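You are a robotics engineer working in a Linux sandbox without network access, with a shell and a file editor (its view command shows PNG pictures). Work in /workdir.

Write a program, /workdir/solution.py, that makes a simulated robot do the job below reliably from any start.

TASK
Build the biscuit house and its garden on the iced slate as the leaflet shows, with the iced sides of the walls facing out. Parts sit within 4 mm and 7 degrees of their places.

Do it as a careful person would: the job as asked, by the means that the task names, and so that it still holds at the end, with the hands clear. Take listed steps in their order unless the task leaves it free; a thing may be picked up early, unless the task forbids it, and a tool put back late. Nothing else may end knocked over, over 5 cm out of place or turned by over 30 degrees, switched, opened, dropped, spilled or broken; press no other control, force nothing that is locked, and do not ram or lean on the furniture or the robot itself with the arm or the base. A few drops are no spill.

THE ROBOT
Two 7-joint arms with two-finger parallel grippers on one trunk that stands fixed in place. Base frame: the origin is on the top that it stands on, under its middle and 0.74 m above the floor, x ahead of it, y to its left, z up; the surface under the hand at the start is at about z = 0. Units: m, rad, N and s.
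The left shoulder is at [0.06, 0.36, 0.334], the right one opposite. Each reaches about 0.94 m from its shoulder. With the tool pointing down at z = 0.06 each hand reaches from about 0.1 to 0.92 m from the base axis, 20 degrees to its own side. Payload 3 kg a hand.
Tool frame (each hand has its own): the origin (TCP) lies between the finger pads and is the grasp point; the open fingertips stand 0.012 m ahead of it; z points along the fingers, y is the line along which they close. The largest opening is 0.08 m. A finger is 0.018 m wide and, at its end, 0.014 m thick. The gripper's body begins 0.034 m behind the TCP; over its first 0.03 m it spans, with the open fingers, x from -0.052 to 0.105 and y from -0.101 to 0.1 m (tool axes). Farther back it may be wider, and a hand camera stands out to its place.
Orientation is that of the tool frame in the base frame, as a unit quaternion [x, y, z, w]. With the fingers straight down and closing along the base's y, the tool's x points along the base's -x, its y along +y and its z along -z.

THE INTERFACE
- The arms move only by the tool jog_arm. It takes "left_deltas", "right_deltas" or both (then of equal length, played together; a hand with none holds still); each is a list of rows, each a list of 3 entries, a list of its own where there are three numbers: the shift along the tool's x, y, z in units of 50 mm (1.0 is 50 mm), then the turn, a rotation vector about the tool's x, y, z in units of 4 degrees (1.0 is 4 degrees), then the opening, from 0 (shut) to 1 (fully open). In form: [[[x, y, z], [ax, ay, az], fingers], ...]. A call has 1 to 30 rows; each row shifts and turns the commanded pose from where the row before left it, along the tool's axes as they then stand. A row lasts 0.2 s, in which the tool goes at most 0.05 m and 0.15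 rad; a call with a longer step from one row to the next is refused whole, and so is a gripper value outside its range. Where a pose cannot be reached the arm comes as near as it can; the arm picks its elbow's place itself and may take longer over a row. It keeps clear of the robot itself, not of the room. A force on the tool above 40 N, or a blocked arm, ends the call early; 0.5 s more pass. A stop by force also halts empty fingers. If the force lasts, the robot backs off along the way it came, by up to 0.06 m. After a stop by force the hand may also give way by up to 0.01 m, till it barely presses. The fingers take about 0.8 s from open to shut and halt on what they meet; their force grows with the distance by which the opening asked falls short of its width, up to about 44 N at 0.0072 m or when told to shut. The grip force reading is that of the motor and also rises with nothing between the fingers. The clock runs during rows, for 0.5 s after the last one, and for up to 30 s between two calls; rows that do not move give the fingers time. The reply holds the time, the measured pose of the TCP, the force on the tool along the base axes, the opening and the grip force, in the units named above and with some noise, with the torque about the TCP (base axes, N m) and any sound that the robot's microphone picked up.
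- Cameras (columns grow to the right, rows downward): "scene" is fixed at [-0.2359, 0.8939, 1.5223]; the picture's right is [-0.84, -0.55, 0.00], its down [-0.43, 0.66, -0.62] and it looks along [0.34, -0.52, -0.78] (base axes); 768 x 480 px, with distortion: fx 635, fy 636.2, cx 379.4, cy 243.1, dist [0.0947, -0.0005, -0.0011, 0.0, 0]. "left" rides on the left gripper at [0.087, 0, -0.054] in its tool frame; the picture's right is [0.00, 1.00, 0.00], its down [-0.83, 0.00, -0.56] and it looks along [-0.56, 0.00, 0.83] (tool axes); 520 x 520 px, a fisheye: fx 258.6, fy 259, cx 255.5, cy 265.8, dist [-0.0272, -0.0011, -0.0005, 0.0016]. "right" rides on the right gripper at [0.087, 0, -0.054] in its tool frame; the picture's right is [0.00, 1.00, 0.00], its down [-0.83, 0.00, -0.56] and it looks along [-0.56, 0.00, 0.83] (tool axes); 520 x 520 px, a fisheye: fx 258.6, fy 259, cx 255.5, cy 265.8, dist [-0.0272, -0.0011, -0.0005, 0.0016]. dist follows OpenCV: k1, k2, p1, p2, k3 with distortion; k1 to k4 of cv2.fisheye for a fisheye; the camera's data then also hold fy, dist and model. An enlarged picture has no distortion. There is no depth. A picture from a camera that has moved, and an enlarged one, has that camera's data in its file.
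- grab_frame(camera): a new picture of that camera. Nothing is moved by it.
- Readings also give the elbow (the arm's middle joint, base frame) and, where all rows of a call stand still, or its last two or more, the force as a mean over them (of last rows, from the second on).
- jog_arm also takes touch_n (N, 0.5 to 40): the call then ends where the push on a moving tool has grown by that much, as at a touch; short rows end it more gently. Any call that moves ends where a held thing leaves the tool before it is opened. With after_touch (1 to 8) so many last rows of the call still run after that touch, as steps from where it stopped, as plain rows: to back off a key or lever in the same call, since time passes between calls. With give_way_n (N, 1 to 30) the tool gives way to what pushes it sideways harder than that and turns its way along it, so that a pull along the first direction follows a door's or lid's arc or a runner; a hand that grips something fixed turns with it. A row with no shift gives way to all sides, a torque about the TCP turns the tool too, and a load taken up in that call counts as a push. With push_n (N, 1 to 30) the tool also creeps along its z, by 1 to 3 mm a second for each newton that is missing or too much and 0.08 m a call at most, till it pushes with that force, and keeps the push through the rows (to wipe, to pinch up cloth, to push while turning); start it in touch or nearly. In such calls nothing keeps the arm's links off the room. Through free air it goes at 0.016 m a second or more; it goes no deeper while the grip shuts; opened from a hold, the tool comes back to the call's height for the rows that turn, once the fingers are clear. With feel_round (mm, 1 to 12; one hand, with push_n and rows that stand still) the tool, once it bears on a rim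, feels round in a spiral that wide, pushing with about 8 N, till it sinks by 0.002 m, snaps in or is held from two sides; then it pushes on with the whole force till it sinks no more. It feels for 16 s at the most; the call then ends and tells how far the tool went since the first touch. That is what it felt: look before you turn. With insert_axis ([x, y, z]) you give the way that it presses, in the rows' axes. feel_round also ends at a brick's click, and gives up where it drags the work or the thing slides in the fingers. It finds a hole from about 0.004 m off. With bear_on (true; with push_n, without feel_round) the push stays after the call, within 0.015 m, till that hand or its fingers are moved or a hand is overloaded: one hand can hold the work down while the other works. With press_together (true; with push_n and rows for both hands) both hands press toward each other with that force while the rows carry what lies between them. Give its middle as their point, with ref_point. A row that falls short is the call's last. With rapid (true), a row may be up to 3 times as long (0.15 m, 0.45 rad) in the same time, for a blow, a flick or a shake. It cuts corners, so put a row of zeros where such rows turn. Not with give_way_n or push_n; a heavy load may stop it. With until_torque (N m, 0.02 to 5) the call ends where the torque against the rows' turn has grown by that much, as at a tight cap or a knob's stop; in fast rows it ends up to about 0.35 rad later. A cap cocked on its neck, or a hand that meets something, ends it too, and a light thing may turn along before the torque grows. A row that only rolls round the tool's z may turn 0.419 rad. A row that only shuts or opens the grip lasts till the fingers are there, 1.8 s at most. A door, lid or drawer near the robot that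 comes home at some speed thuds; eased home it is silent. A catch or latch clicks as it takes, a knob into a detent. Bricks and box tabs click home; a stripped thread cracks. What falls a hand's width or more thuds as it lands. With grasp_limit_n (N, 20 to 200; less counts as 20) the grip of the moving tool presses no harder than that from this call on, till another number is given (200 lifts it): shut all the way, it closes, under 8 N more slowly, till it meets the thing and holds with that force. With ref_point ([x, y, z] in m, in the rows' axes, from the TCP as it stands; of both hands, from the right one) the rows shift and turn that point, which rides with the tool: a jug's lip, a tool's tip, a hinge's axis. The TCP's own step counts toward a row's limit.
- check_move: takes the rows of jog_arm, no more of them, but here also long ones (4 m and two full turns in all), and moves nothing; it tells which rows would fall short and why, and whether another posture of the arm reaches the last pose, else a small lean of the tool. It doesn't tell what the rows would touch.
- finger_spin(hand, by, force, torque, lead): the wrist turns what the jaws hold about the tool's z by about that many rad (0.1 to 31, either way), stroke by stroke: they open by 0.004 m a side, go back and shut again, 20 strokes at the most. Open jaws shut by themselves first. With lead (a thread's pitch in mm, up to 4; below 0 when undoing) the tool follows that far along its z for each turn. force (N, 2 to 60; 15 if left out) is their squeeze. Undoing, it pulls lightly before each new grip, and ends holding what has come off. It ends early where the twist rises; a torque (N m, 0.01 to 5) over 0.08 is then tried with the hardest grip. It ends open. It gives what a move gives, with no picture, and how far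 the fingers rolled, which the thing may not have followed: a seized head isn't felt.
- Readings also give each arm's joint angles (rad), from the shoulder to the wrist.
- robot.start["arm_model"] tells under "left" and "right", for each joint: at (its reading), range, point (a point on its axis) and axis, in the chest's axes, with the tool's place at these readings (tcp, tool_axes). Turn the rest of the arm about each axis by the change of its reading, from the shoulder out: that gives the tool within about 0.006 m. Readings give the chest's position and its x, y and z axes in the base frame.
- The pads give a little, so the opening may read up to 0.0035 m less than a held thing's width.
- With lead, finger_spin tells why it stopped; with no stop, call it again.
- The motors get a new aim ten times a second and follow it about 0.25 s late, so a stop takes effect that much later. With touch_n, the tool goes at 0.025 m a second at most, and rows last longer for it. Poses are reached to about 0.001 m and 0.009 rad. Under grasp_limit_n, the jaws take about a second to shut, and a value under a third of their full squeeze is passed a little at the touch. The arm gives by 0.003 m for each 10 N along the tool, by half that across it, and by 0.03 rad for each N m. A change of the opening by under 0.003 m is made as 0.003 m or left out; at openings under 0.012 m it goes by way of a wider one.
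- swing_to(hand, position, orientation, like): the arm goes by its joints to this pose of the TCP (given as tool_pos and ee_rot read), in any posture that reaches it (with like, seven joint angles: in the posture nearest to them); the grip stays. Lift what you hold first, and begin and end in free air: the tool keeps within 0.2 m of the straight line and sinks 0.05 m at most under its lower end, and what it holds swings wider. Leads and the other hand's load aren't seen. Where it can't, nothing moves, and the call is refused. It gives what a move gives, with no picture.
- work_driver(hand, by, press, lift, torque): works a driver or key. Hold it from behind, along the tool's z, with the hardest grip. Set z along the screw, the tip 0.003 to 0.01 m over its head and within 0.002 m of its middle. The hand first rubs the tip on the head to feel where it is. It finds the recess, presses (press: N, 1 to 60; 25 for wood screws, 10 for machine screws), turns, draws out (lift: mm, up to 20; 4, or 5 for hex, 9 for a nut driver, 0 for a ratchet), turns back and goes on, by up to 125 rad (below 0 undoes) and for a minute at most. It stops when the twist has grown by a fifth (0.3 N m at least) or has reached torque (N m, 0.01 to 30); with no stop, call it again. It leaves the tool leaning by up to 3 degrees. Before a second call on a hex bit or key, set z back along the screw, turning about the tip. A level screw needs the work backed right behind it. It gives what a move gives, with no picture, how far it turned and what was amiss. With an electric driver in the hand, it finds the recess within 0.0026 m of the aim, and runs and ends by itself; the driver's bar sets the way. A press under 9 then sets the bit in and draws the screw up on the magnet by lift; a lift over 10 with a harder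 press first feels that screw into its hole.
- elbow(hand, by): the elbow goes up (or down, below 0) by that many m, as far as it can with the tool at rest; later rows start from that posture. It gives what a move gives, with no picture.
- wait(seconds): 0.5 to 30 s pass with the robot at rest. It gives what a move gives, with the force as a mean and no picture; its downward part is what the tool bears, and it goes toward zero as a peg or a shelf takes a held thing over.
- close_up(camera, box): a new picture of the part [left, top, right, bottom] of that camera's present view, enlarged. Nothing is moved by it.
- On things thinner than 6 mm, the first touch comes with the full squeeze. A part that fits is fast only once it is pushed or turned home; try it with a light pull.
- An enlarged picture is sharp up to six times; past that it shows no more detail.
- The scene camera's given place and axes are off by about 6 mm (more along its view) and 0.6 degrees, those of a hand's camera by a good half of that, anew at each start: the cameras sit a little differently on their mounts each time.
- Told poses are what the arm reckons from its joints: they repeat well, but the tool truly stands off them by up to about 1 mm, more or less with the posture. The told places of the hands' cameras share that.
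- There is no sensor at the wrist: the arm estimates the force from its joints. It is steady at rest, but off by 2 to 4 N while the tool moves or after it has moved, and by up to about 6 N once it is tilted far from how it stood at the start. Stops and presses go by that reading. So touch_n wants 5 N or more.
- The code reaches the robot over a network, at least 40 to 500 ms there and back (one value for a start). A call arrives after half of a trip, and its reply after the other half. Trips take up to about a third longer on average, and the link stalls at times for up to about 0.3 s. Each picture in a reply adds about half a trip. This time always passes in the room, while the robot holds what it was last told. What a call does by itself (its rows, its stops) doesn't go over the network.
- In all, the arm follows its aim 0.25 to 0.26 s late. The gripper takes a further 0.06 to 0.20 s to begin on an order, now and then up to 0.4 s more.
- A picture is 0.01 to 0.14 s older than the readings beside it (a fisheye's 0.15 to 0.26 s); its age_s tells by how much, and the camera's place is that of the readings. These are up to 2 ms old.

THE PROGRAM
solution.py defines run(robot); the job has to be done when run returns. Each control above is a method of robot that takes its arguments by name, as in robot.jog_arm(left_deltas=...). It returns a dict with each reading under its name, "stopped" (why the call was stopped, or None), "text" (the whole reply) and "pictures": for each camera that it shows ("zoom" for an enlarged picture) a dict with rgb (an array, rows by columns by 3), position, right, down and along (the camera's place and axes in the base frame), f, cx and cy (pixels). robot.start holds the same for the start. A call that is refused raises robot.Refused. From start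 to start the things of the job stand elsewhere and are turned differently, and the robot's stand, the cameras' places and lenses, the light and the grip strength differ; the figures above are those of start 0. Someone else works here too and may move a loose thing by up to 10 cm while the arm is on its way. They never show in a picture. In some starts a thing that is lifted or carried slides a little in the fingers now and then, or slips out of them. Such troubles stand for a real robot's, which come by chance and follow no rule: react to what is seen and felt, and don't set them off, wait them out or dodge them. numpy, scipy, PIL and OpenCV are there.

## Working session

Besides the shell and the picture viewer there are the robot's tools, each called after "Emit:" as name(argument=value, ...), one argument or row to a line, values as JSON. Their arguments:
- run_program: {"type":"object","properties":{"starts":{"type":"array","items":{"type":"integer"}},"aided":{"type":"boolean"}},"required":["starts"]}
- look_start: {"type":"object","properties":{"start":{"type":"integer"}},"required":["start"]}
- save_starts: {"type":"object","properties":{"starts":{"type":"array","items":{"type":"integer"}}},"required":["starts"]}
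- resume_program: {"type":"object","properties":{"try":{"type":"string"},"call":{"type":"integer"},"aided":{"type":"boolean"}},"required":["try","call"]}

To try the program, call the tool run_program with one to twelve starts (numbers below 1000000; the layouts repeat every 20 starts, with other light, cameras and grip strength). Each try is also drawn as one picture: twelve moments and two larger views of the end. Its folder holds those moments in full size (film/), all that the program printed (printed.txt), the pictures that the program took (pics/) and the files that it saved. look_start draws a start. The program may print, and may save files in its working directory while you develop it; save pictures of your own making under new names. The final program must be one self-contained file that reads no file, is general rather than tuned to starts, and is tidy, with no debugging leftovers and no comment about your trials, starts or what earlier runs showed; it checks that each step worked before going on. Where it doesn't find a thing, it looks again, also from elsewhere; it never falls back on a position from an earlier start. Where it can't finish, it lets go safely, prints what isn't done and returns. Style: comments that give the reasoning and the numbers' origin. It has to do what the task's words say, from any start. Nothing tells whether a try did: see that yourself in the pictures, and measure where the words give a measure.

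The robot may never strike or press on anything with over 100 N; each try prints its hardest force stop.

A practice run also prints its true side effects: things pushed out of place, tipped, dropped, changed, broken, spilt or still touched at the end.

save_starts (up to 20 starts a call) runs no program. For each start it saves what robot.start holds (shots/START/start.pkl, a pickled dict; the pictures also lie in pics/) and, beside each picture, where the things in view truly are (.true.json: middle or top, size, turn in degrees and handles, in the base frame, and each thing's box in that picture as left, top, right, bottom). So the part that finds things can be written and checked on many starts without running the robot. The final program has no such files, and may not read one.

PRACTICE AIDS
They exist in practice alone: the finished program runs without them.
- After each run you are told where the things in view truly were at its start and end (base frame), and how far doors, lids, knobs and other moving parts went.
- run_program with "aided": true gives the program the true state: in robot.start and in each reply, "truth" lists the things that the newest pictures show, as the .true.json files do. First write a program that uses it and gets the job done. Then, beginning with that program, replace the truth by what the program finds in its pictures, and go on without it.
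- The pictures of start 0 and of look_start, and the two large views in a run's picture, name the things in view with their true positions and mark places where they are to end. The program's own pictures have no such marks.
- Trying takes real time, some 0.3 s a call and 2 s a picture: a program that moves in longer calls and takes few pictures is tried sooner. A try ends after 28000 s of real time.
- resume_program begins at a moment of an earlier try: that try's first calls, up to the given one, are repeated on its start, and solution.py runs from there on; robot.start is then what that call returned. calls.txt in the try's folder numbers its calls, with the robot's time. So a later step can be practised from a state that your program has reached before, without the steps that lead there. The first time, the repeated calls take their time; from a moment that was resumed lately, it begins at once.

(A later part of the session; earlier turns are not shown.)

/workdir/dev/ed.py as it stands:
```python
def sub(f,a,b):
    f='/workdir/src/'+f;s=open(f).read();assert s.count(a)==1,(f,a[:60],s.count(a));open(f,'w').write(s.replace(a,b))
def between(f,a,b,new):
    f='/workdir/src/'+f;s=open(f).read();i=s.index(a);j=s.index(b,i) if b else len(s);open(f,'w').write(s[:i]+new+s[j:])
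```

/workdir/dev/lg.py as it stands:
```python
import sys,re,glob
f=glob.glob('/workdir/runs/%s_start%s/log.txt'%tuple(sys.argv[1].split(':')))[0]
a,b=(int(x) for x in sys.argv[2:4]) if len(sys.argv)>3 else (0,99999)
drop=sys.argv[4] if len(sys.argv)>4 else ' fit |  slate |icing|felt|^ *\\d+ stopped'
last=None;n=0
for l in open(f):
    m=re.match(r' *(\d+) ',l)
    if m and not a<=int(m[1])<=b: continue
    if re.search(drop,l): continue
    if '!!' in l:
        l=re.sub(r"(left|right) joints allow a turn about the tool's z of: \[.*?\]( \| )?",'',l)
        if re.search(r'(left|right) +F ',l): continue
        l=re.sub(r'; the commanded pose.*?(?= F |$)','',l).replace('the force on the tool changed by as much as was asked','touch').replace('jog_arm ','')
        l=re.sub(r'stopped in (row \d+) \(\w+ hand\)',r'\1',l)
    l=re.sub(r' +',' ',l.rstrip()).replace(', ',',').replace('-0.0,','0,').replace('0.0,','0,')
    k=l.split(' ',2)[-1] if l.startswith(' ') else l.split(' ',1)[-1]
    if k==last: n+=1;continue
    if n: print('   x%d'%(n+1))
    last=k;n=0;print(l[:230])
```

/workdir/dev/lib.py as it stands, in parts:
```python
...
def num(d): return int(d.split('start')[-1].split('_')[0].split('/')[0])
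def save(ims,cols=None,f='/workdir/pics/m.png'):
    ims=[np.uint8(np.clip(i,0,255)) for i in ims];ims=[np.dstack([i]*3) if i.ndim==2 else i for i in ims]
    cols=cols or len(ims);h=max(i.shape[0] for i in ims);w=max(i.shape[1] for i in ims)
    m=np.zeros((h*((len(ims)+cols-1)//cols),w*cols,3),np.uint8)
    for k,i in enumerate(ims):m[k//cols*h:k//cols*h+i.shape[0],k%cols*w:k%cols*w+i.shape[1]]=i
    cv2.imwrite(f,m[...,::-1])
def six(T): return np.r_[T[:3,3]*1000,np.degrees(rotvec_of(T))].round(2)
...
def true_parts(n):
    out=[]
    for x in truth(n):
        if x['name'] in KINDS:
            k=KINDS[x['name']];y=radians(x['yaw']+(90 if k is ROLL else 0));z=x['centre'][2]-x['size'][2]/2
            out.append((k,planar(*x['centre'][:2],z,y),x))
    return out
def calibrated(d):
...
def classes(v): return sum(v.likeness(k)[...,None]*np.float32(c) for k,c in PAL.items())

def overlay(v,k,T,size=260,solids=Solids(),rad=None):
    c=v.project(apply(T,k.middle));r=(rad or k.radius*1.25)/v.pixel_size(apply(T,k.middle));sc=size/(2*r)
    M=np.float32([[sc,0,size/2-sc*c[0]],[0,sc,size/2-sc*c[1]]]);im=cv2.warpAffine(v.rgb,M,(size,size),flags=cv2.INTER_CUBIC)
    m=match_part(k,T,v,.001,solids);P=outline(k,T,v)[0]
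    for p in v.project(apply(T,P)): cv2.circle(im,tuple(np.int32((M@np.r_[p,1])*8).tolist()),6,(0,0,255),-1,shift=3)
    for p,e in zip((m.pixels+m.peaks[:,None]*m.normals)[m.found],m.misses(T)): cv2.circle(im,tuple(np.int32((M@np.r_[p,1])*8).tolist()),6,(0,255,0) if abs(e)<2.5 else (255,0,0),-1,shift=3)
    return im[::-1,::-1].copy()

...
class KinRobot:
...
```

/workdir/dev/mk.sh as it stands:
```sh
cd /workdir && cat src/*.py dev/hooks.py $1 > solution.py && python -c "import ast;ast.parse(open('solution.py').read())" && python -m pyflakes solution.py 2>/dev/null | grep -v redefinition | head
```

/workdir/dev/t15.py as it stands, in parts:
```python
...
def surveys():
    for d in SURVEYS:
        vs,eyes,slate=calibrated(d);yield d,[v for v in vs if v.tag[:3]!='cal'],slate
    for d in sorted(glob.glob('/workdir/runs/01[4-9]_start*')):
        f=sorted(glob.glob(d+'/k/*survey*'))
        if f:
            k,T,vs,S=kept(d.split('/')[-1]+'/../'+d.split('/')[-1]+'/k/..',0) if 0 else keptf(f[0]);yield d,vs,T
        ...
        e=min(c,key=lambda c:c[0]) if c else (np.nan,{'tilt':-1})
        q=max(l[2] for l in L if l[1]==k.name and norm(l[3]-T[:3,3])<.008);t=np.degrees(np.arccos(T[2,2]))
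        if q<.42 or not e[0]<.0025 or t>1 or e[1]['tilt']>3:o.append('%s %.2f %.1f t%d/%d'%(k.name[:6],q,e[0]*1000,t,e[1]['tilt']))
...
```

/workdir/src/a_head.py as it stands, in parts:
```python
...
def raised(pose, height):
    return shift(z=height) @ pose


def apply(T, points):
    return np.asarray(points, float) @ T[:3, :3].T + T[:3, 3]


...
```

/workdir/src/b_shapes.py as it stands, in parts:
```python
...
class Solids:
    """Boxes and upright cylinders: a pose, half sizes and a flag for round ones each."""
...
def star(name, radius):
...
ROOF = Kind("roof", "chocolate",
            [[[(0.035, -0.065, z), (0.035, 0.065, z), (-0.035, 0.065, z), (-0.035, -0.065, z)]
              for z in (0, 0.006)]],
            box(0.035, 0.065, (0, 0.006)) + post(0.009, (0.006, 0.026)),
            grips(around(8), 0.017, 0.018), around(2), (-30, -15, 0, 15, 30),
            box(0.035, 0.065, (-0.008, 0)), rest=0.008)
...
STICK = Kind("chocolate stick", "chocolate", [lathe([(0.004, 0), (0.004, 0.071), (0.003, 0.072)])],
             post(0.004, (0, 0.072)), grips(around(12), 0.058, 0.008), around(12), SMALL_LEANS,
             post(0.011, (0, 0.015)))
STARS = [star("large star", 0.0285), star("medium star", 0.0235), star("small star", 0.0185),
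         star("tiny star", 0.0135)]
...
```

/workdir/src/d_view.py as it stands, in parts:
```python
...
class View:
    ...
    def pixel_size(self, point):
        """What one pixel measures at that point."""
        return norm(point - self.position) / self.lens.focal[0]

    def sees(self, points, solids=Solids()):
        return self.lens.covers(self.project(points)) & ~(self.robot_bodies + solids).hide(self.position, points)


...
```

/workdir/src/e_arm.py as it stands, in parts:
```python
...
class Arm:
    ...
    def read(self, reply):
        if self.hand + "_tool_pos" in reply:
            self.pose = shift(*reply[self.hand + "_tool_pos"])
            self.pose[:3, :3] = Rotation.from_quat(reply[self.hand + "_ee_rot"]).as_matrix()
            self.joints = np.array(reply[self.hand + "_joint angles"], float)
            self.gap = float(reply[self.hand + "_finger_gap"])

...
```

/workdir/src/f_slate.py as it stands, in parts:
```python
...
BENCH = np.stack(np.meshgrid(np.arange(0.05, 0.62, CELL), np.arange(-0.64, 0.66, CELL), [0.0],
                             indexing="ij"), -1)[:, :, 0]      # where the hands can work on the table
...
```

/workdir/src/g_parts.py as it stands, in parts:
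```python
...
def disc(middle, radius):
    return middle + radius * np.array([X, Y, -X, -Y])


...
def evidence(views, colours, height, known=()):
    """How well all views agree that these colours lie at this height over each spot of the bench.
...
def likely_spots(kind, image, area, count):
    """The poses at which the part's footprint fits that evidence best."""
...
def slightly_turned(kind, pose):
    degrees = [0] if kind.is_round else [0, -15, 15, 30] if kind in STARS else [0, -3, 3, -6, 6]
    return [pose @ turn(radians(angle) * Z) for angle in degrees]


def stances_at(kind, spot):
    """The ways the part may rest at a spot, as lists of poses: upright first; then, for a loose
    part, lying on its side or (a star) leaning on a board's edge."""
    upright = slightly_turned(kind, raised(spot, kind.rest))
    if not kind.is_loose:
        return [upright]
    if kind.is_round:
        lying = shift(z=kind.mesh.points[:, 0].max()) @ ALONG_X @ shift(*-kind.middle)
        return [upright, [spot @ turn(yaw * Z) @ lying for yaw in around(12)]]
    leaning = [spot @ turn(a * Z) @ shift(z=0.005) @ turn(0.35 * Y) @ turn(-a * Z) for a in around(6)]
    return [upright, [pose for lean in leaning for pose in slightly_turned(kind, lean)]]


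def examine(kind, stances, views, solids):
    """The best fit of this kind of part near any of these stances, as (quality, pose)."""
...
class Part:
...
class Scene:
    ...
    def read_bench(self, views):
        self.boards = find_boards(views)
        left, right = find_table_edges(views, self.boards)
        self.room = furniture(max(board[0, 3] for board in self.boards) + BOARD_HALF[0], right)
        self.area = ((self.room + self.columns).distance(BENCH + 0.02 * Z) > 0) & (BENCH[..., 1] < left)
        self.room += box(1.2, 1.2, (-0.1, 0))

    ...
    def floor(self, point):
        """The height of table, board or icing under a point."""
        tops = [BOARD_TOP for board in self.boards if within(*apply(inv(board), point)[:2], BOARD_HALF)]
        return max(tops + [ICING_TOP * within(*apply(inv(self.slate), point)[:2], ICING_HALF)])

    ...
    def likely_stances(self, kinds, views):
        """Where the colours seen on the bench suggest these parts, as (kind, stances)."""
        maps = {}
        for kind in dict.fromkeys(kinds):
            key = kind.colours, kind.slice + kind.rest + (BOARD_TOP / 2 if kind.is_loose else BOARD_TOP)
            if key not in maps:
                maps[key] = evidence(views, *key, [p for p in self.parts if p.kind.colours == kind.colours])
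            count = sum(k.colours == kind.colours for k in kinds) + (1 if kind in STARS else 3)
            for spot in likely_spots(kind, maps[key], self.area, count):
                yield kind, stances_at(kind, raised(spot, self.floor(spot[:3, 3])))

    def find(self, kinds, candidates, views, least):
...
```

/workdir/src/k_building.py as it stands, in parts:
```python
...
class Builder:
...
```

```bash
cd /workdir; export OMP_NUM_THREADS=1; sed -i 's/np.arccos(T\[2,2\])/np.arccos(min(1,T[2,2]))/' dev/t15.py; python dev/t15.py 0
```

```text
/009_start0 [16, 16, 16] 27 missing [] wafer  0.56 0.9 t0/11; mering 0.51 nan t0/-1; chocol 0.40 0.6 t0/0
010_start13 [16, 16, 16] 30 missing [] large  0.60 1.2 t23/24; tiny s 0.57 nan t0/-1; wafer  0.52 0.2 t0/11
010_start34 [15, 15, 15] 31 missing ['chocolate stick'] tiny s 0.51 2.5 t15/0; mering 0.42 nan t0/-1; wafer  0.42 0.9 t0/11; roof 0.40 0.7 t0/0; snowma 0.39 0.6 t0/0; roof 0.37 0.7 t0/0
010_start62 [15, 16, 16] 29 missing [] wafer  0.55 1.3 t0/11; snowma 0.50 nan t0/-1; mering 0.34 1.8 t0/0
014_start10 [16, 16, 16] 26 missing [] wafer  0.61 0.9 t0/11; mering 0.45 nan t0/-1; roof 0.41 0.4 t0/0; roof 0.40 0.7 t0/0
014_start18 [16, 16, 16] 28 missing [] wafer  0.61 0.7 t0/11; mering 0.41 nan t0/-1; snowma 0.41 0.4 t0/0
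/014_start4 [16, 16, 16] 32 missing [] wafer  0.49 0.6 t0/11; snowma 0.49 nan t0/-1
```

```bash
cd /workdir; export OMP_NUM_THREADS=1; cat > /tmp/t.py <<'E'
exec(open('/workdir/dev/lib.py').read())
d='/workdir/runs/010_start34';vs,eyes,slate=calibrated(d);vs=[v for v in vs if v.tag[:3]!='cal']
b=Builder(KinRobot(34));sc=b.scene;sc.slate=slate;sc.read_bench(vs);P=true_parts(34);ims=[]
for K in (STICK,STARS[3]):
    T=[p[1] for p in P if p[0] is K][0];print(K.name,six(T),sc.floor(T[:3,3]),[six(x)[[0,1,5]] for x in sc.boards])
    for k,st in sc.likely_stances([K],vs):
        r=examine(k,st,vs,Solids());print(' ',six(st[0][0]),round(r[0],2),six(r[1]))
    r=examine(K,[slightly_turned(K,T)],vs,Solids());print(' true',r[0],six(r[1]))
    m=apply(T,K.slice*Z);V=sorted((v for v in vs if v.sees(m[None])[0]),key=lambda v:v.pixel_size(m))[:5]
    ims+=[overlay(v,K,T,280,rad=.06) for v in V]+[np.zeros((280,280))]*(5-len(V))
save(ims,5)
E
python /tmp/t.py
```

```text
chocolate stick [ 460. -345.   10.    0.    0.  -90.] 0.01 [array([359., 350.,   0.]), array([ 359., -250.,    0.])]
  [362. 500.   0.   0.   0.   0.] 0.15 [362.12 502.    -0.23   2.13  -0.04  -0.02]
  [ 65. 563.   0.   0.   0.   0.] 0.04 [ 52.21 572.91   0.     0.18  -0.09   0.1 ]
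  [536. 320.   0.   0.   0.   0.] 0.07 [543.8  313.61  -0.09   0.62  -1.57   0.7 ]
  [ 398. -160.   10.    0.    0.    0.] 0.0 [ 398. -160.   10.    0.    0.    0.]
 true 0.3782758529812369 [ 459.7  -345.22    9.39   -0.35   -0.21  -66.82]
tiny star [ 266.  -323.    10.5    0.     0.   -25. ] 0.01 [array([359., 350.,   0.]), array([ 359., -250.,    0.])]
  [ 266. -322.   10.    0.    0.    0.] 0.51 [ 267.15 -324.64   11.26  -14.91   -4.57   35.08]
  [ 281. -232.   10.    0.    0.    0.] 0.12 [ 284.77 -235.59    9.92   -0.17    0.15   27.14]
 true 0.5374373845663087 [ 265.3  -323.06    9.77   -0.15    0.94  -26.05]
```

View /workdir/pics/m.png

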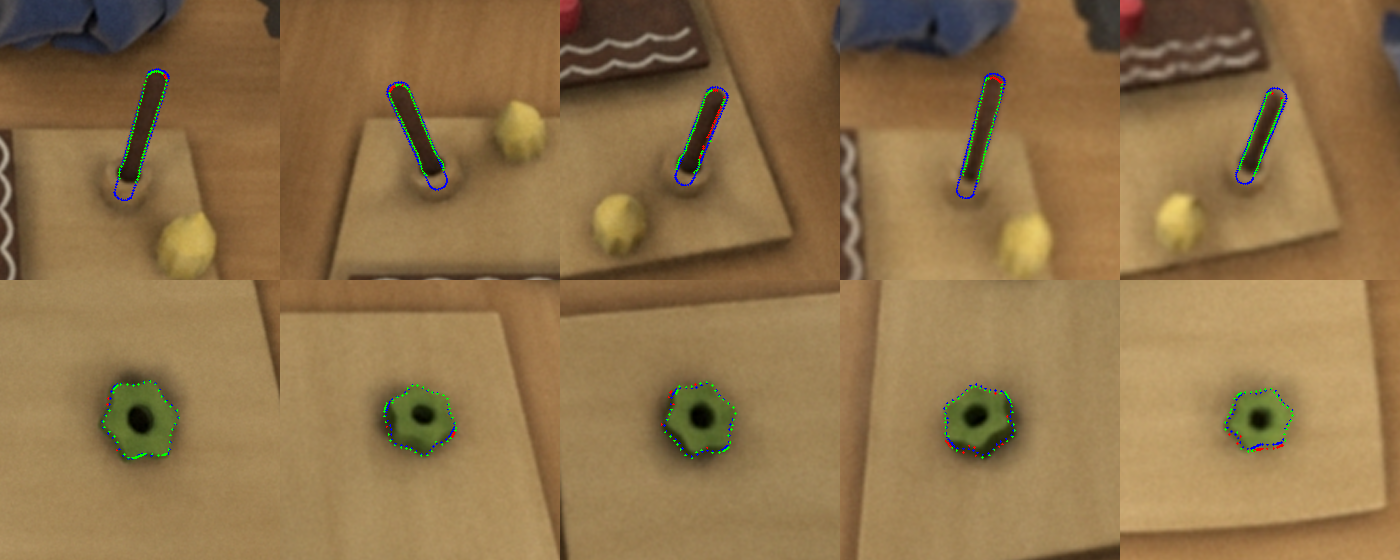

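```bash
cd /workdir; export OMP_NUM_THREADS=1; cat > /tmp/t.py <<'E'
src=open('/workdir/dev/t15.py').read().split('par=int')[0];exec(src)
ims=[]
for i,(d,vs,slate) in enumerate(surveys()):
    b=Builder(KinRobot(num(d)));sc=b.scene;sc.slate=slate;sc.read_bench(vs);P=true_parts(num(d))
    T=[p[1] for p in P if p[0] is STICK][0];o=[]
    for z in (.068,.055):
      for known in ([],[Part(ROOF,p[1]) for p in P if p[0] is ROOF]):
        m=evidence(vs,'chocolate',z,known);sp=likely_spots(STICK,m,sc.area,12)
        r=[i for i,s in enumerate(sp) if norm(s[:2,3]-T[:2,3])<.008]
        o.append((r,len(sp),round(float(m[norm(BENCH[...,:2]-T[:2,3],axis=2)<.005].max()),2)))
    print(d[-11:],o,flush=True)
    if num(d)==34: ims=[255*evidence(vs,'chocolate',.068)[::-1,::-1],classes(vs[-1]),classes(vs[-3])]
save([cv2.resize(ims[0],None,fx=2,fy=2)]+ims[1:],3)
E
python /tmp/t.py
```

```text
/009_start0 [([3], 12, 0.83), ([2], 12, 0.83), ([5], 12, 0.77), ([5], 12, 0.77)]
009_start11 [([0], 12, 0.89), ([0], 12, 0.89), ([0], 12, 0.86), ([0], 12, 0.86)]
010_start13 [([1], 12, 0.84), ([1], 12, 0.84), ([5], 12, 0.77), ([4], 12, 0.77)]
010_start19 [([1], 12, 0.9), ([1], 12, 0.9), ([6], 12, 0.85), ([4], 12, 0.85)]
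010_start34 [([7], 12, 0.66), ([5], 12, 0.66), ([], 12, 0.62), ([9], 12, 0.62)]
010_start57 [([0], 12, 0.85), ([0], 12, 0.85), ([2], 12, 0.85), ([2], 12, 0.85)]
010_start62 [([1], 12, 0.87), ([1], 12, 0.87), ([4], 12, 0.82), ([4], 12, 0.82)]
010_start83 [([0], 12, 0.88), ([0], 12, 0.88), ([3], 12, 0.84), ([3], 12, 0.84)]
014_start10 [([4], 12, 0.83), ([4], 12, 0.83), ([8], 12, 0.71), ([8], 12, 0.71)]
014_start16 [([4], 12, 0.86), ([4], 12, 0.86), ([9], 12, 0.8), ([9], 12, 0.8)]
014_start18 [([2], 12, 0.83), ([2], 12, 0.83), ([5], 12, 0.68), ([5], 12, 0.68)]
/014_start2 [([0], 12, 0.89), ([0], 12, 0.89), ([1], 12, 0.89), ([1], 12, 0.89)]
/014_start4 [([1], 12, 0.86), ([1], 12, 0.86), ([4], 12, 0.8), ([4], 12, 0.8)]
/014_start6 [([2], 12, 0.8), ([2], 12, 0.8), ([10], 12, 0.63), ([9], 12, 0.63)]
```

View /workdir/pics/m.png

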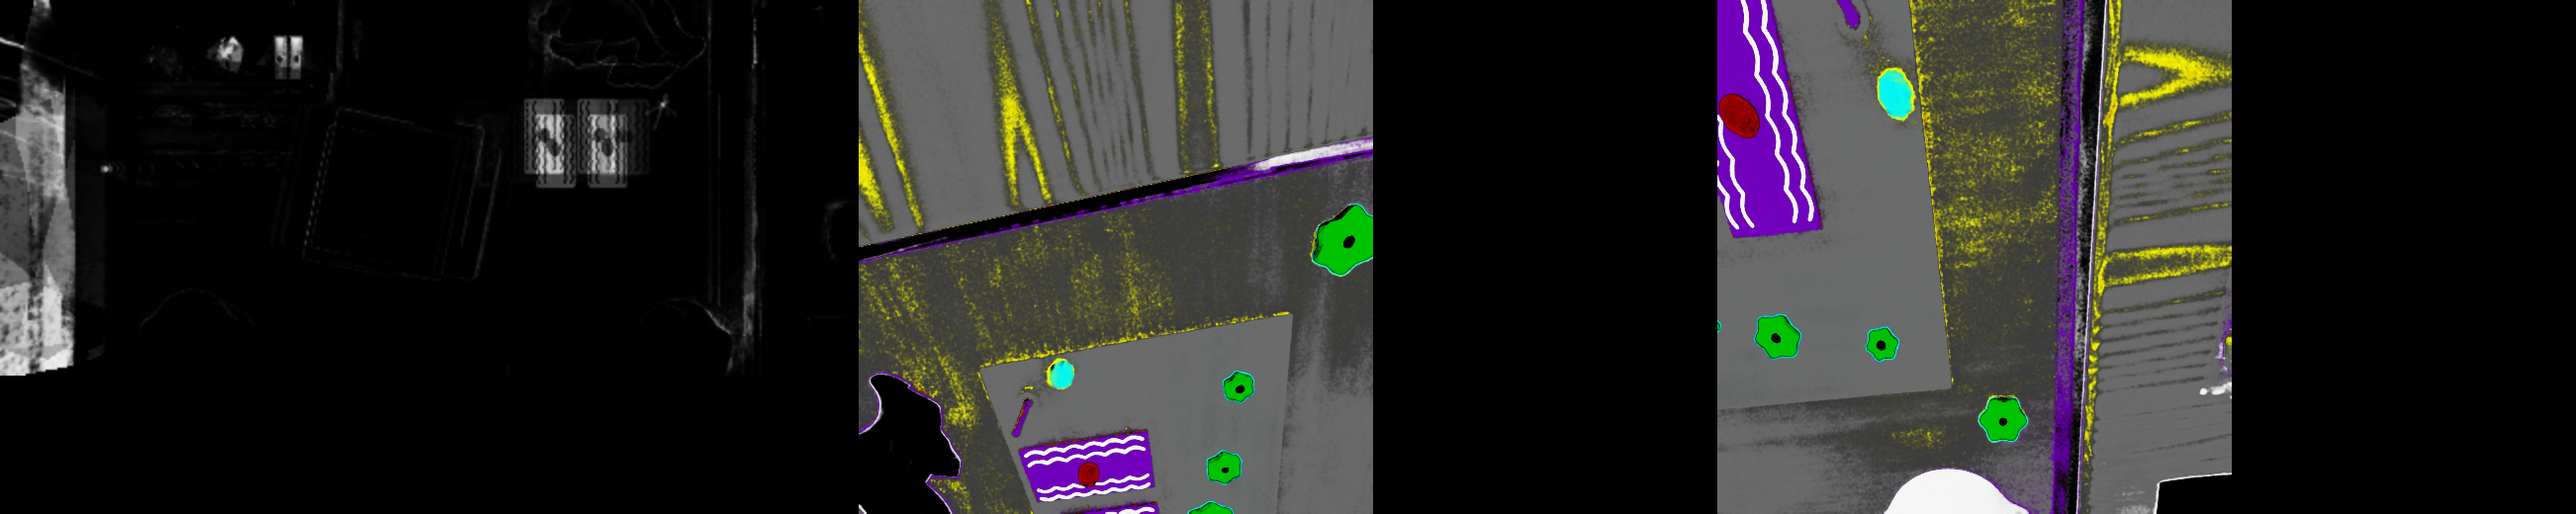

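```bash
cd /workdir; export OMP_NUM_THREADS=1; cat > /tmp/e5.py <<'E'
import sys;sys.path.insert(0,'/workdir/dev')
from ed import *
sub('g_parts.py','''            count = sum(k.colours == kind.colours for k in kinds) + (1 if kind in STARS else 3)
            for spot in likely_spots(kind, maps[key], self.area, count):
                yield kind, stances_at(kind, raised(spot, self.floor(spot[:3, 3])))
''','''            # Any dark speck resembles the thin stick, while nothing else is as green as a star.
            count = sum(k.colours == kind.colours for k in kinds) + (15 if kind is STICK else 1 if kind in STARS else 3)
            for spot in likely_spots(kind, maps[key], self.area, count):
                at_step = len({self.floor(p) for p in disc(spot[:3, 3], kind.radius + 0.006)}) > 1
                yield kind, stances_at(kind, raised(spot, self.floor(spot[:3, 3])), at_step)
''')
sub('g_parts.py','def stances_at(kind, spot):','def stances_at(kind, spot, at_step):')
sub('g_parts.py','''    if not kind.is_loose:
        return [upright]''','''    if not kind.is_loose or kind in STARS and not at_step:
        return [upright]''')
E
python /tmp/e5.py; sh dev/mk.sh; python dev/t15.py 0 > dev/o1 2>&1 & python dev/t15.py 1 > dev/o2 2>&1; wait; cut -c1-150 dev/o1 dev/o2
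```

```text
/009_start0 [16, 16, 16] 19 missing [] wafer  0.56 0.9 t0/11; mering 0.51 nan t0/-1; chocol 0.40 0.6 t0/0
010_start13 [16, 16, 16] 22 missing [] large  0.60 1.2 t23/24; tiny s 0.57 nan t0/-1; wafer  0.52 0.2 t0/11
010_start34 [16, 16, 16] 22 missing [] mering 0.42 nan t0/-1; wafer  0.42 0.9 t0/11; roof 0.40 0.7 t0/0; snowma 0.39 0.6 t0/0; roof 0.37 0.7 t0/0; cho
010_start62 [15, 16, 16] 21 missing [] wafer  0.55 1.3 t0/11; snowma 0.50 nan t0/-1; mering 0.34 1.8 t0/0
014_start10 [16, 16, 16] 23 missing [] wafer  0.61 0.9 t0/11; mering 0.45 nan t0/-1; roof 0.41 0.4 t0/0; roof 0.40 0.7 t0/0
014_start18 [16, 16, 16] 23 missing [] wafer  0.61 0.7 t0/11; mering 0.41 nan t0/-1; snowma 0.41 0.4 t0/0
/014_start4 [16, 16, 16] 24 missing [] wafer  0.49 0.6 t0/11; snowma 0.49 nan t0/-1
009_start11 [16, 16, 16] 20 missing [] wafer  0.55 1.0 t0/11; snowma 0.46 nan t0/-1; mering 0.39 0.5 t95/89
010_start19 [16, 16, 16] 21 missing [] large  0.60 0.2 t12/12; wafer  0.53 0.4 t0/11; mering 0.38 nan t0/-1
010_start57 [16, 16, 16] 23 missing [] wafer  0.59 1.0 t0/11; mering 0.43 nan t0/-1; snowma 0.36 0.3 t0/0
010_start83 [16, 16, 16] 21 missing [] mering 0.48 nan t0/-1; wafer  0.47 0.0 t0/11; roof 0.39 0.6 t0/0
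014_start16 [16, 16, 16] 22 missing [] wafer  0.57 0.1 t0/11; snowma 0.46 nan t0/-1; roof 0.39 0.5 t0/0; roof 0.39 0.4 t0/0
/014_start2 [16, 16, 16] 23 missing [] wafer  0.50 2.0 t0/11; snowma 0.48 nan t0/-1; mering 0.37 1.0 t0/0
/014_start6 [16, 16, 16] 23 missing [] mering 0.50 nan t0/-1; door g 0.50 2.7 t0/0; wafer  0.49 2.2 t0/11; door g 0.49 3.2 t0/0; fence 0.40 2.2 t0/0; 
```

Emit:
run_program(
  starts=[2,4,6,10,16,18],
)

```text
start 2: the program ran to its end; ended at 1216 s after 654 calls; force stops 0; side effects: none; picture: runs/015_start2/film.png
truly, at the start (base frame, m): iced slate middle [0.279, -0.038, 0.014], turned 95.0 degrees; door gable middle [0.395, 0.302, 0.054], turned -90.0 degrees; biscuit wall middle [0.395, 0.173, 0.036], turned -90.0 degrees; biscuit roof middle [0.42, -0.265, 0.031], turned -90.0 degrees; biscuit fence middle [0.325, 0.338, 0.026], turned -90.0 degrees; round window gable middle [0.46, 0.302, 0.054], turned -90.0 degrees; biscuit wall middle [0.46, 0.173, 0.036], turned -90.0 degrees; biscuit roof middle [0.42, -0.36, 0.031], turned -90.0 degrees; biscuit fence middle [0.325, 0.258, 0.026], turned -90.0 degrees; wafer roll middle [0.259, 0.295, 0.024], turned 0.0 degrees; chocolate stick middle [0.46, -0.445, 0.046], turned -90.0 degrees; large star biscuit middle [0.289, -0.237, 0.016], turned 88.0 degrees; medium star biscuit middle [0.28, -0.393, 0.016], turned -90.0 degrees; small star biscuit middle [0.28, -0.332, 0.016], turned -90.0 degrees; tiny star biscuit middle [0.256, -0.534, 0.006], turned -76.0 degrees; meringue tip middle [0.495, -0.454, 0.027], turned -161.0 degrees
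truly, at the end (base frame, m): iced slate middle [0.279, -0.038, 0.014], turned 95.0 degrees; door gable middle [0.306, -0.078, 0.06], turned 95.0 degrees; biscuit wall middle [0.261, -0.129, 0.042], turned 5.0 degrees; biscuit roof middle [0.252, -0.043, 0.094], turned -86.0 degrees; biscuit fence middle [0.325, 0.338, 0.026], turned -90.0 degrees; round window gable middle [0.207, -0.086, 0.06], turned -85.0 degrees; biscuit wall middle [0.253, -0.036, 0.042], turned -175.0 degrees; biscuit roof middle [0.42, -0.36, 0.031], turned -90.0 degrees; biscuit fence middle [0.325, 0.258, 0.026], turned -90.0 degrees; wafer roll middle [0.259, 0.295, 0.024], turned 0.0 degrees; sugar snowman middle [0.17, 0.259, 0.024], turned 124.0 degrees; chocolate stick middle [0.46, -0.445, 0.046], turned -90.0 degrees; large star biscuit middle [0.289, -0.237, 0.016], turned 88.0 degrees; medium star biscuit middle [0.28, -0.393, 0.016], turned -90.0 degrees; small star biscuit middle [0.28, -0.332, 0.016], turned -90.0 degrees; tiny star biscuit middle [0.256, -0.534, 0.006], turned -76.0 degrees
Looking again: the way to the roof is blocked.
Looking again: no wall was found.
Looking again: no wall was found.
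Looking again: no wall was found.
Looking again: no wall was found.
Looking again: no wall was found.
dev cap

start 4: the program ran to its end; ended at 1118 s after 673 calls; force stops 0; side effects: none; picture: runs/015_start4/film.png
truly, at the start (base frame, m): iced slate middle [0.322, 0.051, 0.014], turned -23.0 degrees; door gable middle [0.39, 0.401, 0.054], turned -92.0 degrees; biscuit wall middle [0.387, 0.272, 0.036], turned -92.0 degrees; biscuit roof middle [0.42, -0.165, 0.031], turned -90.0 degrees; biscuit fence middle [0.321, 0.439, 0.026], turned -92.0 degrees; round window gable middle [0.455, 0.399, 0.054], turned -92.0 degrees; biscuit wall middle [0.452, 0.27, 0.036], turned -92.0 degrees; biscuit roof middle [0.42, -0.26, 0.031], turned -90.0 degrees; biscuit fence middle [0.319, 0.359, 0.026], turned -92.0 degrees; wafer roll middle [0.254, 0.397, 0.024], turned -2.0 degrees; chocolate stick middle [0.46, -0.345, 0.046], turned -90.0 degrees; large star biscuit middle [0.28, -0.16, 0.016], turned -90.0 degrees; medium star biscuit middle [0.28, -0.293, 0.016], turned -90.0 degrees; small star biscuit middle [0.28, -0.232, 0.016], turned -90.0 degrees; tiny star biscuit middle [0.28, -0.35, 0.016], turned -90.0 degrees; meringue tip middle [0.404, -0.349, 0.027], turned 149.0 degrees
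truly, at the end (base frame, m): iced slate middle [0.322, 0.051, 0.014], turned -23.0 degrees; door gable middle [0.273, 0.045, 0.06], turned -23.0 degrees; biscuit wall middle [0.249, 0.108, 0.042], turned -112.0 degrees; biscuit roof middle [0.329, 0.077, 0.094], turned -23.0 degrees; biscuit fence middle [0.321, 0.439, 0.026], turned -92.0 degrees; round window gable middle [0.312, 0.138, 0.06], turned 157.0 degrees; biscuit wall middle [0.335, 0.072, 0.042], turned 67.0 degrees; biscuit roof middle [0.257, 0.107, 0.094], turned -23.0 degrees; biscuit fence middle [0.319, 0.359, 0.026], turned -92.0 degrees; wafer roll middle [0.254, 0.398, 0.024], turned -2.0 degrees; sugar snowman middle [0.222, 0.284, 0.034], turned 10.0 degrees; chocolate stick middle [0.46, -0.345, 0.046], turned -90.0 degrees; large star biscuit middle [0.28, -0.16, 0.016], turned -90.0 degrees; medium star biscuit middle [0.28, -0.293, 0.016], turned -90.0 degrees; small star biscuit middle [0.28, -0.232, 0.016], turned -90.0 degrees; tiny star biscuit middle [0.28, -0.35, 0.016], turned -90.0 degrees
Looking again: it slipped out of the fingers.
Looking again: the way to the wafer roll is blocked.
Looking again: the way to the wafer roll is blocked.
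Looking again: the way to the wafer roll is blocked.
Looking again: no wall was found.
Looking again: no wall was found.
dev cap

start 6: the program ran to its end; ended at 1485 s after 786 calls; force stops 0; side effects: none; picture: runs/015_start6/film.png
truly, at the start (base frame, m): iced slate middle [0.333, 0.065, 0.014], turned -92.0 degrees; door gable middle [0.395, 0.402, 0.054], turned -90.0 degrees; biscuit wall middle [0.395, 0.273, 0.036], turned -90.0 degrees; biscuit roof middle [0.42, -0.165, 0.031], turned -90.0 degrees; biscuit fence middle [0.325, 0.438, 0.026], turned -90.0 degrees; round window gable middle [0.46, 0.402, 0.054], turned -90.0 degrees; biscuit wall middle [0.46, 0.273, 0.036], turned -90.0 degrees; biscuit roof middle [0.42, -0.26, 0.031], turned -90.0 degrees; biscuit fence middle [0.325, 0.358, 0.026], turned -90.0 degrees; wafer roll middle [0.259, 0.395, 0.024], turned 0.0 degrees; sugar snowman middle [0.32, 0.499, 0.024], turned -10.0 degrees; chocolate stick middle [0.46, -0.345, 0.046], turned -90.0 degrees; large star biscuit middle [0.284, -0.123, 0.016], turned 92.0 degrees; medium star biscuit middle [0.28, -0.293, 0.016], turned -90.0 degrees; small star biscuit middle [0.265, -0.231, 0.016], turned 146.0 degrees; tiny star biscuit middle [0.28, -0.35, 0.016], turned -90.0 degrees
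truly, at the end (base frame, m): iced slate middle [0.333, 0.065, 0.014], turned -92.0 degrees; door gable middle [0.31, 0.107, 0.06], turned -92.0 degrees; biscuit wall middle [0.359, 0.059, 0.042], turned -1.0 degrees; biscuit roof middle [0.36, 0.145, 0.094], turned 88.0 degrees; biscuit fence middle [0.325, 0.438, 0.026], turned -90.0 degrees; round window gable middle [0.41, 0.104, 0.06], turned 89.0 degrees; biscuit wall middle [0.361, 0.152, 0.042], turned 179.0 degrees; biscuit roof middle [0.358, 0.067, 0.094], turned -92.0 degrees; biscuit fence middle [0.325, 0.358, 0.026], turned -90.0 degrees; wafer roll middle [0.259, 0.395, 0.024], turned 0.0 degrees; sugar snowman middle [0.32, 0.499, 0.024], turned -10.0 degrees; chocolate stick middle [0.46, -0.345, 0.046], turned -90.0 degrees; large star biscuit middle [0.284, -0.123, 0.016], turned 92.0 degrees; medium star biscuit middle [0.28, -0.293, 0.016], turned -90.0 degrees; small star biscuit middle [0.265, -0.231, 0.016], turned 146.0 degrees; tiny star biscuit middle [0.28, -0.35, 0.016], turned -90.0 degrees
Looking again: no wall was found.
Looking again: no wall was found.
Looking again: no wall was found.
Looking again: no wall was found.
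Looking again: no wall was found.
dev cap

start 10: the program ran to its end; ended at 1271 s after 693 calls; force stops 0; side effects: none; picture: runs/015_start10/film.png
truly, at the start (base frame, m): iced slate middle [0.266, 0.06, 0.014], turned -22.0 degrees; door gable middle [0.395, 0.402, 0.054], turned -90.0 degrees; biscuit wall middle [0.395, 0.273, 0.036], turned -90.0 degrees; biscuit roof middle [0.42, -0.165, 0.031], turned -90.0 degrees; biscuit fence middle [0.325, 0.438, 0.026], turned -90.0 degrees; round window gable middle [0.46, 0.402, 0.054], turned -90.0 degrees; biscuit wall middle [0.46, 0.273, 0.036], turned -90.0 degrees; biscuit roof middle [0.42, -0.26, 0.031], turned -90.0 degrees; biscuit fence middle [0.325, 0.358, 0.026], turned -90.0 degrees; wafer roll middle [0.259, 0.395, 0.024], turned 0.0 degrees; sugar snowman middle [0.35, 0.278, 0.034], turned -5.0 degrees; chocolate stick middle [0.46, -0.345, 0.046], turned -90.0 degrees; large star biscuit middle [0.28, -0.16, 0.016], turned -90.0 degrees; medium star biscuit middle [0.28, -0.293, 0.016], turned -90.0 degrees; small star biscuit middle [0.28, -0.232, 0.016], turned -90.0 degrees; tiny star biscuit middle [0.28, -0.418, 0.006], turned -46.0 degrees
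truly, at the end (base frame, m): iced slate middle [0.266, 0.06, 0.014], turned -22.0 degrees; door gable middle [0.218, 0.054, 0.06], turned -22.0 degrees; biscuit wall middle [0.28, 0.082, 0.042], turned 69.0 degrees; biscuit roof middle [0.273, 0.085, 0.094], turned 158.0 degrees; biscuit fence middle [0.325, 0.438, 0.026], turned -90.0 degrees; round window gable middle [0.255, 0.146, 0.06], turned 157.0 degrees; biscuit wall middle [0.194, 0.118, 0.042], turned -111.0 degrees; biscuit roof middle [0.419, -0.258, 0.031], turned -89.0 degrees; biscuit fence middle [0.325, 0.358, 0.026], turned -90.0 degrees; wafer roll middle [0.258, 0.395, 0.024], turned 0.0 degrees; sugar snowman middle [0.35, 0.278, 0.034], turned -5.0 degrees; chocolate stick middle [0.46, -0.345, 0.046], turned -90.0 degrees; large star biscuit middle [0.28, -0.16, 0.016], turned -90.0 degrees; medium star biscuit middle [0.28, -0.293, 0.016], turned -90.0 degrees; small star biscuit middle [0.28, -0.232, 0.016], turned -90.0 degrees; tiny star biscuit middle [0.28, -0.418, 0.006], turned -46.0 degrees
Looking again: it slipped out of the fingers.
Looking again: the roof does not go into its place.
Looking again: no wall was found.
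Looking again: no wall was found.
Looking again: no wall was found.
Looking again: no wall was found.
dev cap

start 16: the program ran to its end; ended at 860 s after 415 calls; force stops 0; side effects: none; picture: runs/015_start16/film.png
truly, at the start (base frame, m): iced slate middle [0.264, 0.073, 0.014], turned 12.0 degrees; door gable middle [0.395, 0.402, 0.054], turned -90.0 degrees; biscuit wall middle [0.395, 0.273, 0.036], turned -90.0 degrees; biscuit roof middle [0.42, -0.165, 0.031], turned -90.0 degrees; biscuit fence middle [0.325, 0.438, 0.026], turned -90.0 degrees; round window gable middle [0.46, 0.402, 0.054], turned -90.0 degrees; biscuit wall middle [0.46, 0.273, 0.036], turned -90.0 degrees; biscuit roof middle [0.42, -0.26, 0.031], turned -90.0 degrees; biscuit fence middle [0.325, 0.358, 0.026], turned -90.0 degrees; wafer roll middle [0.259, 0.395, 0.024], turned 0.0 degrees; chocolate stick middle [0.46, -0.345, 0.046], turned -90.0 degrees; large star biscuit middle [0.251, -0.139, 0.016], turned -161.0 degrees; medium star biscuit middle [0.28, -0.293, 0.016], turned -90.0 degrees; small star biscuit middle [0.28, -0.232, 0.016], turned -90.0 degrees; tiny star biscuit middle [0.279, -0.368, 0.016], turned -130.0 degrees; meringue tip middle [0.319, -0.203, 0.027], turned 1.0 degrees
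truly, at the end (base frame, m): iced slate middle [0.264, 0.073, 0.014], turned 12.0 degrees; door gable middle [0.228, 0.042, 0.06], turned 11.0 degrees; biscuit wall middle [0.264, 0.1, 0.042], turned 101.0 degrees; biscuit roof middle [0.42, -0.165, 0.031], turned -90.0 degrees; biscuit fence middle [0.325, 0.438, 0.026], turned -90.0 degrees; round window gable middle [0.207, 0.14, 0.06], turned -168.0 degrees; biscuit wall middle [0.46, 0.273, 0.036], turned -90.0 degrees; biscuit roof middle [0.42, -0.26, 0.031], turned -90.0 degrees; biscuit fence middle [0.325, 0.358, 0.026], turned -90.0 degrees; wafer roll middle [0.259, 0.395, 0.024], turned 0.0 degrees; sugar snowman middle [0.189, 0.28, 0.024], turned 28.0 degrees; chocolate stick middle [0.46, -0.345, 0.046], turned -90.0 degrees; large star biscuit middle [0.251, -0.139, 0.016], turned -161.0 degrees; medium star biscuit middle [0.28, -0.293, 0.016], turned -90.0 degrees; small star biscuit middle [0.28, -0.232, 0.016], turned -90.0 degrees; tiny star biscuit middle [0.279, -0.368, 0.016], turned -130.0 degrees
Looking again: no grasp suits the wall.
Looking again: no grasp suits the wall.
Looking again: no grasp suits the wall.
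Looking again: no grasp suits the wall.
Looking again: no grasp suits the wall.
Looking again: no grasp suits the wall.
dev cap

start 18: the program ran to its end; ended at 1398 s after 803 calls; force stops 0; side effects: none; picture: runs/015_start18/film.png
truly, at the start (base frame, m): iced slate middle [0.344, 0.052, 0.014], turned -100.0 degrees; door gable middle [0.395, 0.402, 0.054], turned -90.0 degrees; biscuit wall middle [0.395, 0.273, 0.036], turned -90.0 degrees; biscuit roof middle [0.42, -0.165, 0.031], turned -90.0 degrees; biscuit fence middle [0.325, 0.438, 0.026], turned -90.0 degrees; round window gable middle [0.46, 0.402, 0.054], turned -90.0 degrees; biscuit wall middle [0.46, 0.273, 0.036], turned -90.0 degrees; biscuit roof middle [0.42, -0.26, 0.031], turned -90.0 degrees; biscuit fence middle [0.325, 0.358, 0.026], turned -90.0 degrees; wafer roll middle [0.259, 0.395, 0.024], turned 0.0 degrees; sugar snowman middle [0.312, 0.25, 0.034], turned -124.0 degrees; chocolate stick middle [0.46, -0.345, 0.046], turned -90.0 degrees; large star biscuit middle [0.28, -0.16, 0.016], turned -90.0 degrees; medium star biscuit middle [0.268, -0.429, 0.006], turned 97.0 degrees; small star biscuit middle [0.28, -0.232, 0.016], turned -90.0 degrees; tiny star biscuit middle [0.261, -0.353, 0.016], turned 135.0 degrees
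truly, at the end (base frame, m): iced slate middle [0.344, 0.052, 0.014], turned -100.0 degrees; door gable middle [0.327, 0.097, 0.06], turned -100.0 degrees; biscuit wall middle [0.386, 0.135, 0.042], turned 170.0 degrees; biscuit roof middle [0.371, 0.05, 0.094], turned -100.0 degrees; biscuit fence middle [0.325, 0.438, 0.026], turned -90.0 degrees; round window gable middle [0.427, 0.079, 0.06], turned 80.0 degrees; biscuit wall middle [0.368, 0.043, 0.042], turned -11.0 degrees; biscuit roof middle [0.384, 0.127, 0.094], turned -100.0 degrees; biscuit fence middle [0.325, 0.358, 0.026], turned -90.0 degrees; wafer roll middle [0.258, 0.395, 0.024], turned 0.0 degrees; sugar snowman middle [0.312, 0.25, 0.034], turned -124.0 degrees; chocolate stick middle [0.46, -0.345, 0.046], turned -90.0 degrees; large star biscuit middle [0.28, -0.16, 0.016], turned -90.0 degrees; medium star biscuit middle [0.268, -0.429, 0.006], turned 97.0 degrees; small star biscuit middle [0.28, -0.232, 0.016], turned -90.0 degrees; tiny star biscuit middle [0.261, -0.353, 0.016], turned 135.0 degrees
Looking again: no wall was found.
Looking again: no wall was found.
Looking again: no wall was found.
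Looking again: no wall was found.
Looking again: no wall was found.
Looking again: no wall was found.
dev cap
```

```bash
cd /workdir; D=' fit |  slate |icing|felt|^ *\d+ stopped|held|confirm|grip|watcher|calibrated|cwd'; python dev/lg.py 015:6 0 420 "$D" | head -70; for s in 2 4 10 16 18; do echo == $s; grep -E "SLIP|TROUBLE|refused|no route|MEND|END|leant" runs/015_start$s/log.txt | cut -c1-200 | uniq -f1 | head -14; done
```

```text
 59 == FILL round window gable clock 93.4 real 285
 59 PLAN round window gable left 0.1 [-0.0 -0.0 81.5 -180.0 0.0 0.0]
 78 !! left row 7: touch F [0.3,0.2,1.9] gap 0.0059
 81 seated round window gable [1.9 0.1 -0.9 0.1 -0.4 -0.2]
 86 remeasure round window gable 0.87 [0.5 0.4 -0.2 0.0 -0.0 -0.3]
 86 JUDGE round window gable [2.3 0.5 -1.1 0.1 -0.4 -0.6] [0.0023 0.0124] True
 86 == FILL door gable clock 171.3 real 467
 86 PLAN door gable right 0.31 [0.6 -0.0 82.9 -179.3 0.0 15.7]
 117 !! right row 9: touch F [0.4,-1.4,-1.1] gap 0.0051
 120 seated door gable [-0.0 0.4 -0.7 0.1 -0.0 -0.0]
 125 remeasure door gable 0.78 [0.5 -0.8 -0.0 -0.7 -0.0 -0.0]
 125 JUDGE door gable [0.4 -0.4 -0.8 -0.5 -0.1 -0.1] [0.0008 0.0095] True
 145 remeasure round window gable 0.96 [-2.6 0.3 0.5 0.2 0.1 0.3]
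 145 JUDGE round window gable [-0.3 0.8 -0.6 0.3 -0.3 -0.3] [0.001 0.0091] True
 145 remeasure door gable 0.83 [-0.5 1.5 -0.0 1.2 0.3 0.1]
 145 JUDGE door gable [-0.0 1.1 -0.8 0.7 0.2 0.0] [0.001 0.0123] True
 145 == FILL wall clock 279.9 real 729
 145 PLAN wall right 0.18 [0.0 -0.0 49.5 -180.0 0.0 0.0]
 172 seated wall [0.7 0.3 0.1 -0.0 0.1 0.0]
 177 remeasure wall 0.97 [0.4 -0.1 -0.3 -0.3 -0.6 0.3]
 177 JUDGE wall [1.1 0.2 -0.2 -0.3 -0.5 0.3] [0.001 0.0115] True
 177 == FILL wall clock 339.0 real 893
 177 PLAN wall right 0.18 [0.0 -0.0 49.5 -180.0 0.0 0.0]
 206 seated wall [-0.1 0.7 0.4 -0.1 0.3 0.4]
 211 remeasure wall 0.97 [0.0 0.3 -0.9 0.4 -0.2 -0.1]
 211 JUDGE wall [-0.1 1.0 -0.5 0.3 0.1 0.3] [0.001 0.0073] True
 231 remeasure round window gable 0.91 [-0.3 -0.8 0.0 -0.1 0.1 0.4]
 231 JUDGE round window gable [-0.6 0.0 -0.6 0.2 -0.3 0.2] [0.001 0.0068] True
 231 remeasure door gable 0.86 [0.2 0.4 -0.1 0.2 -0.0 0.1]
 231 JUDGE door gable [0.2 1.6 -0.9 0.9 0.2 0.2] [0.0013 0.0162] True
 231 remeasure wall 0.93 [0.5 -0.0 -0.4 0.7 0.6 -0.3]
 231 JUDGE wall [1.6 0.2 -0.6 0.3 0.1 -0.0] [0.0018 0.0066] True
 231 remeasure wall 0.79 [2.7 -4.0 0.1 -4.7 -0.3 -0.1]
 231 JUDGE wall [2.6 -3.0 -0.4 -4.4 -0.3 0.2] [0.0027 0.0773] True
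 231 == FILL roof clock 439.8 real 1137
 231 PLAN roof left 0.17 [0.0 -0.0 20.5 -180.0 0.0 0.0]
 262 seated roof [-1.3 -0.1 0.1 -0.2 -0.3 -0.0]
 268 remeasure roof 0.76 [-0.8 -0.6 0.4 0.4 0.1 -0.5]
 268 JUDGE roof [0.5 1.3 0.2 -0.4 0.5 179.6] [0.0014 0.0096] True
 268 == FILL roof clock 505.1 real 1304
 268 PLAN roof right 0.17 [0.0 0.0 20.5 127.3 127.3 -0.0]
 304 seated roof [-0.1 -0.4 -0.8 -0.0 -0.2 -0.1]
 309 remeasure roof 0.71 [-1.0 0.6 0.7 -0.2 0.6 0.4]
 309 JUDGE roof [-1.1 0.2 -0.1 -0.2 0.4 0.3] [0.0011 0.0099] True
 310 no route right
   x3
 310 no route left
 310 no route right
   x3
 310 no route left
   x2
 310 no route right
 310 no route left
 310 no route right
   x3
 310 no route left
 310 no route right
   x3
 310 no route left
   x2
 310 no route right
 310 no route left
 310 no route right
   x3
 310 no route left
 310 no route right
   x3
 310 no route left
   x2
 310 no route right
== 2
 258 no route right
 259 no route left
 259 no route right
 259 no route left
 263 refused it found no way there; nothing moved
 263 no route left
 263 TROUBLE the way to the roof is blocked
 342 TROUBLE no wall was found
 655 END real 2796 cpu 216
== 4
 253 SLIP at jog_arm left [419.3 -164.4 152.2 0.2 -179.9 0.2] other [407.6 -506.7 470.7 35.2 174.1 -0.7] clock 408.2
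 253 TROUBLE it slipped out of the fingers
 347 no route left
 371 no route right
 371 no route left
 371 no route right
 371 no route left
 383 no route right
 401 TROUBLE the way to the wafer roll is blocked
 452 no route right
 456 TROUBLE the way to the wafer roll is blocked
 507 no route right
 511 TROUBLE the way to the wafer roll is blocked
 593 TROUBLE no wall was found
== 10
 101 SLIP at jog_arm right [396.0 401.2 178.5 -122.3 122.1 11.1] other [275.2 783.0 450.2 -93.1 151.6 1.8] clock 186.9
 101 TROUBLE it slipped out of the fingers
 318 no route right
 355 refused it found no way there; nothing moved
 437 TROUBLE the roof does not go into its place
 460 TROUBLE no wall was found
 694 END real 3149 cpu 199
== 16
 132 no route right
 132 no route left
 132 no route right
 132 no route left
 134 no route right
 134 no route left
 184 TROUBLE no grasp suits the wall
 416 END real 2059 cpu 162
== 18
 287 no route left
 408 TROUBLE no wall was found
 804 END real 3201 cpu 225
```

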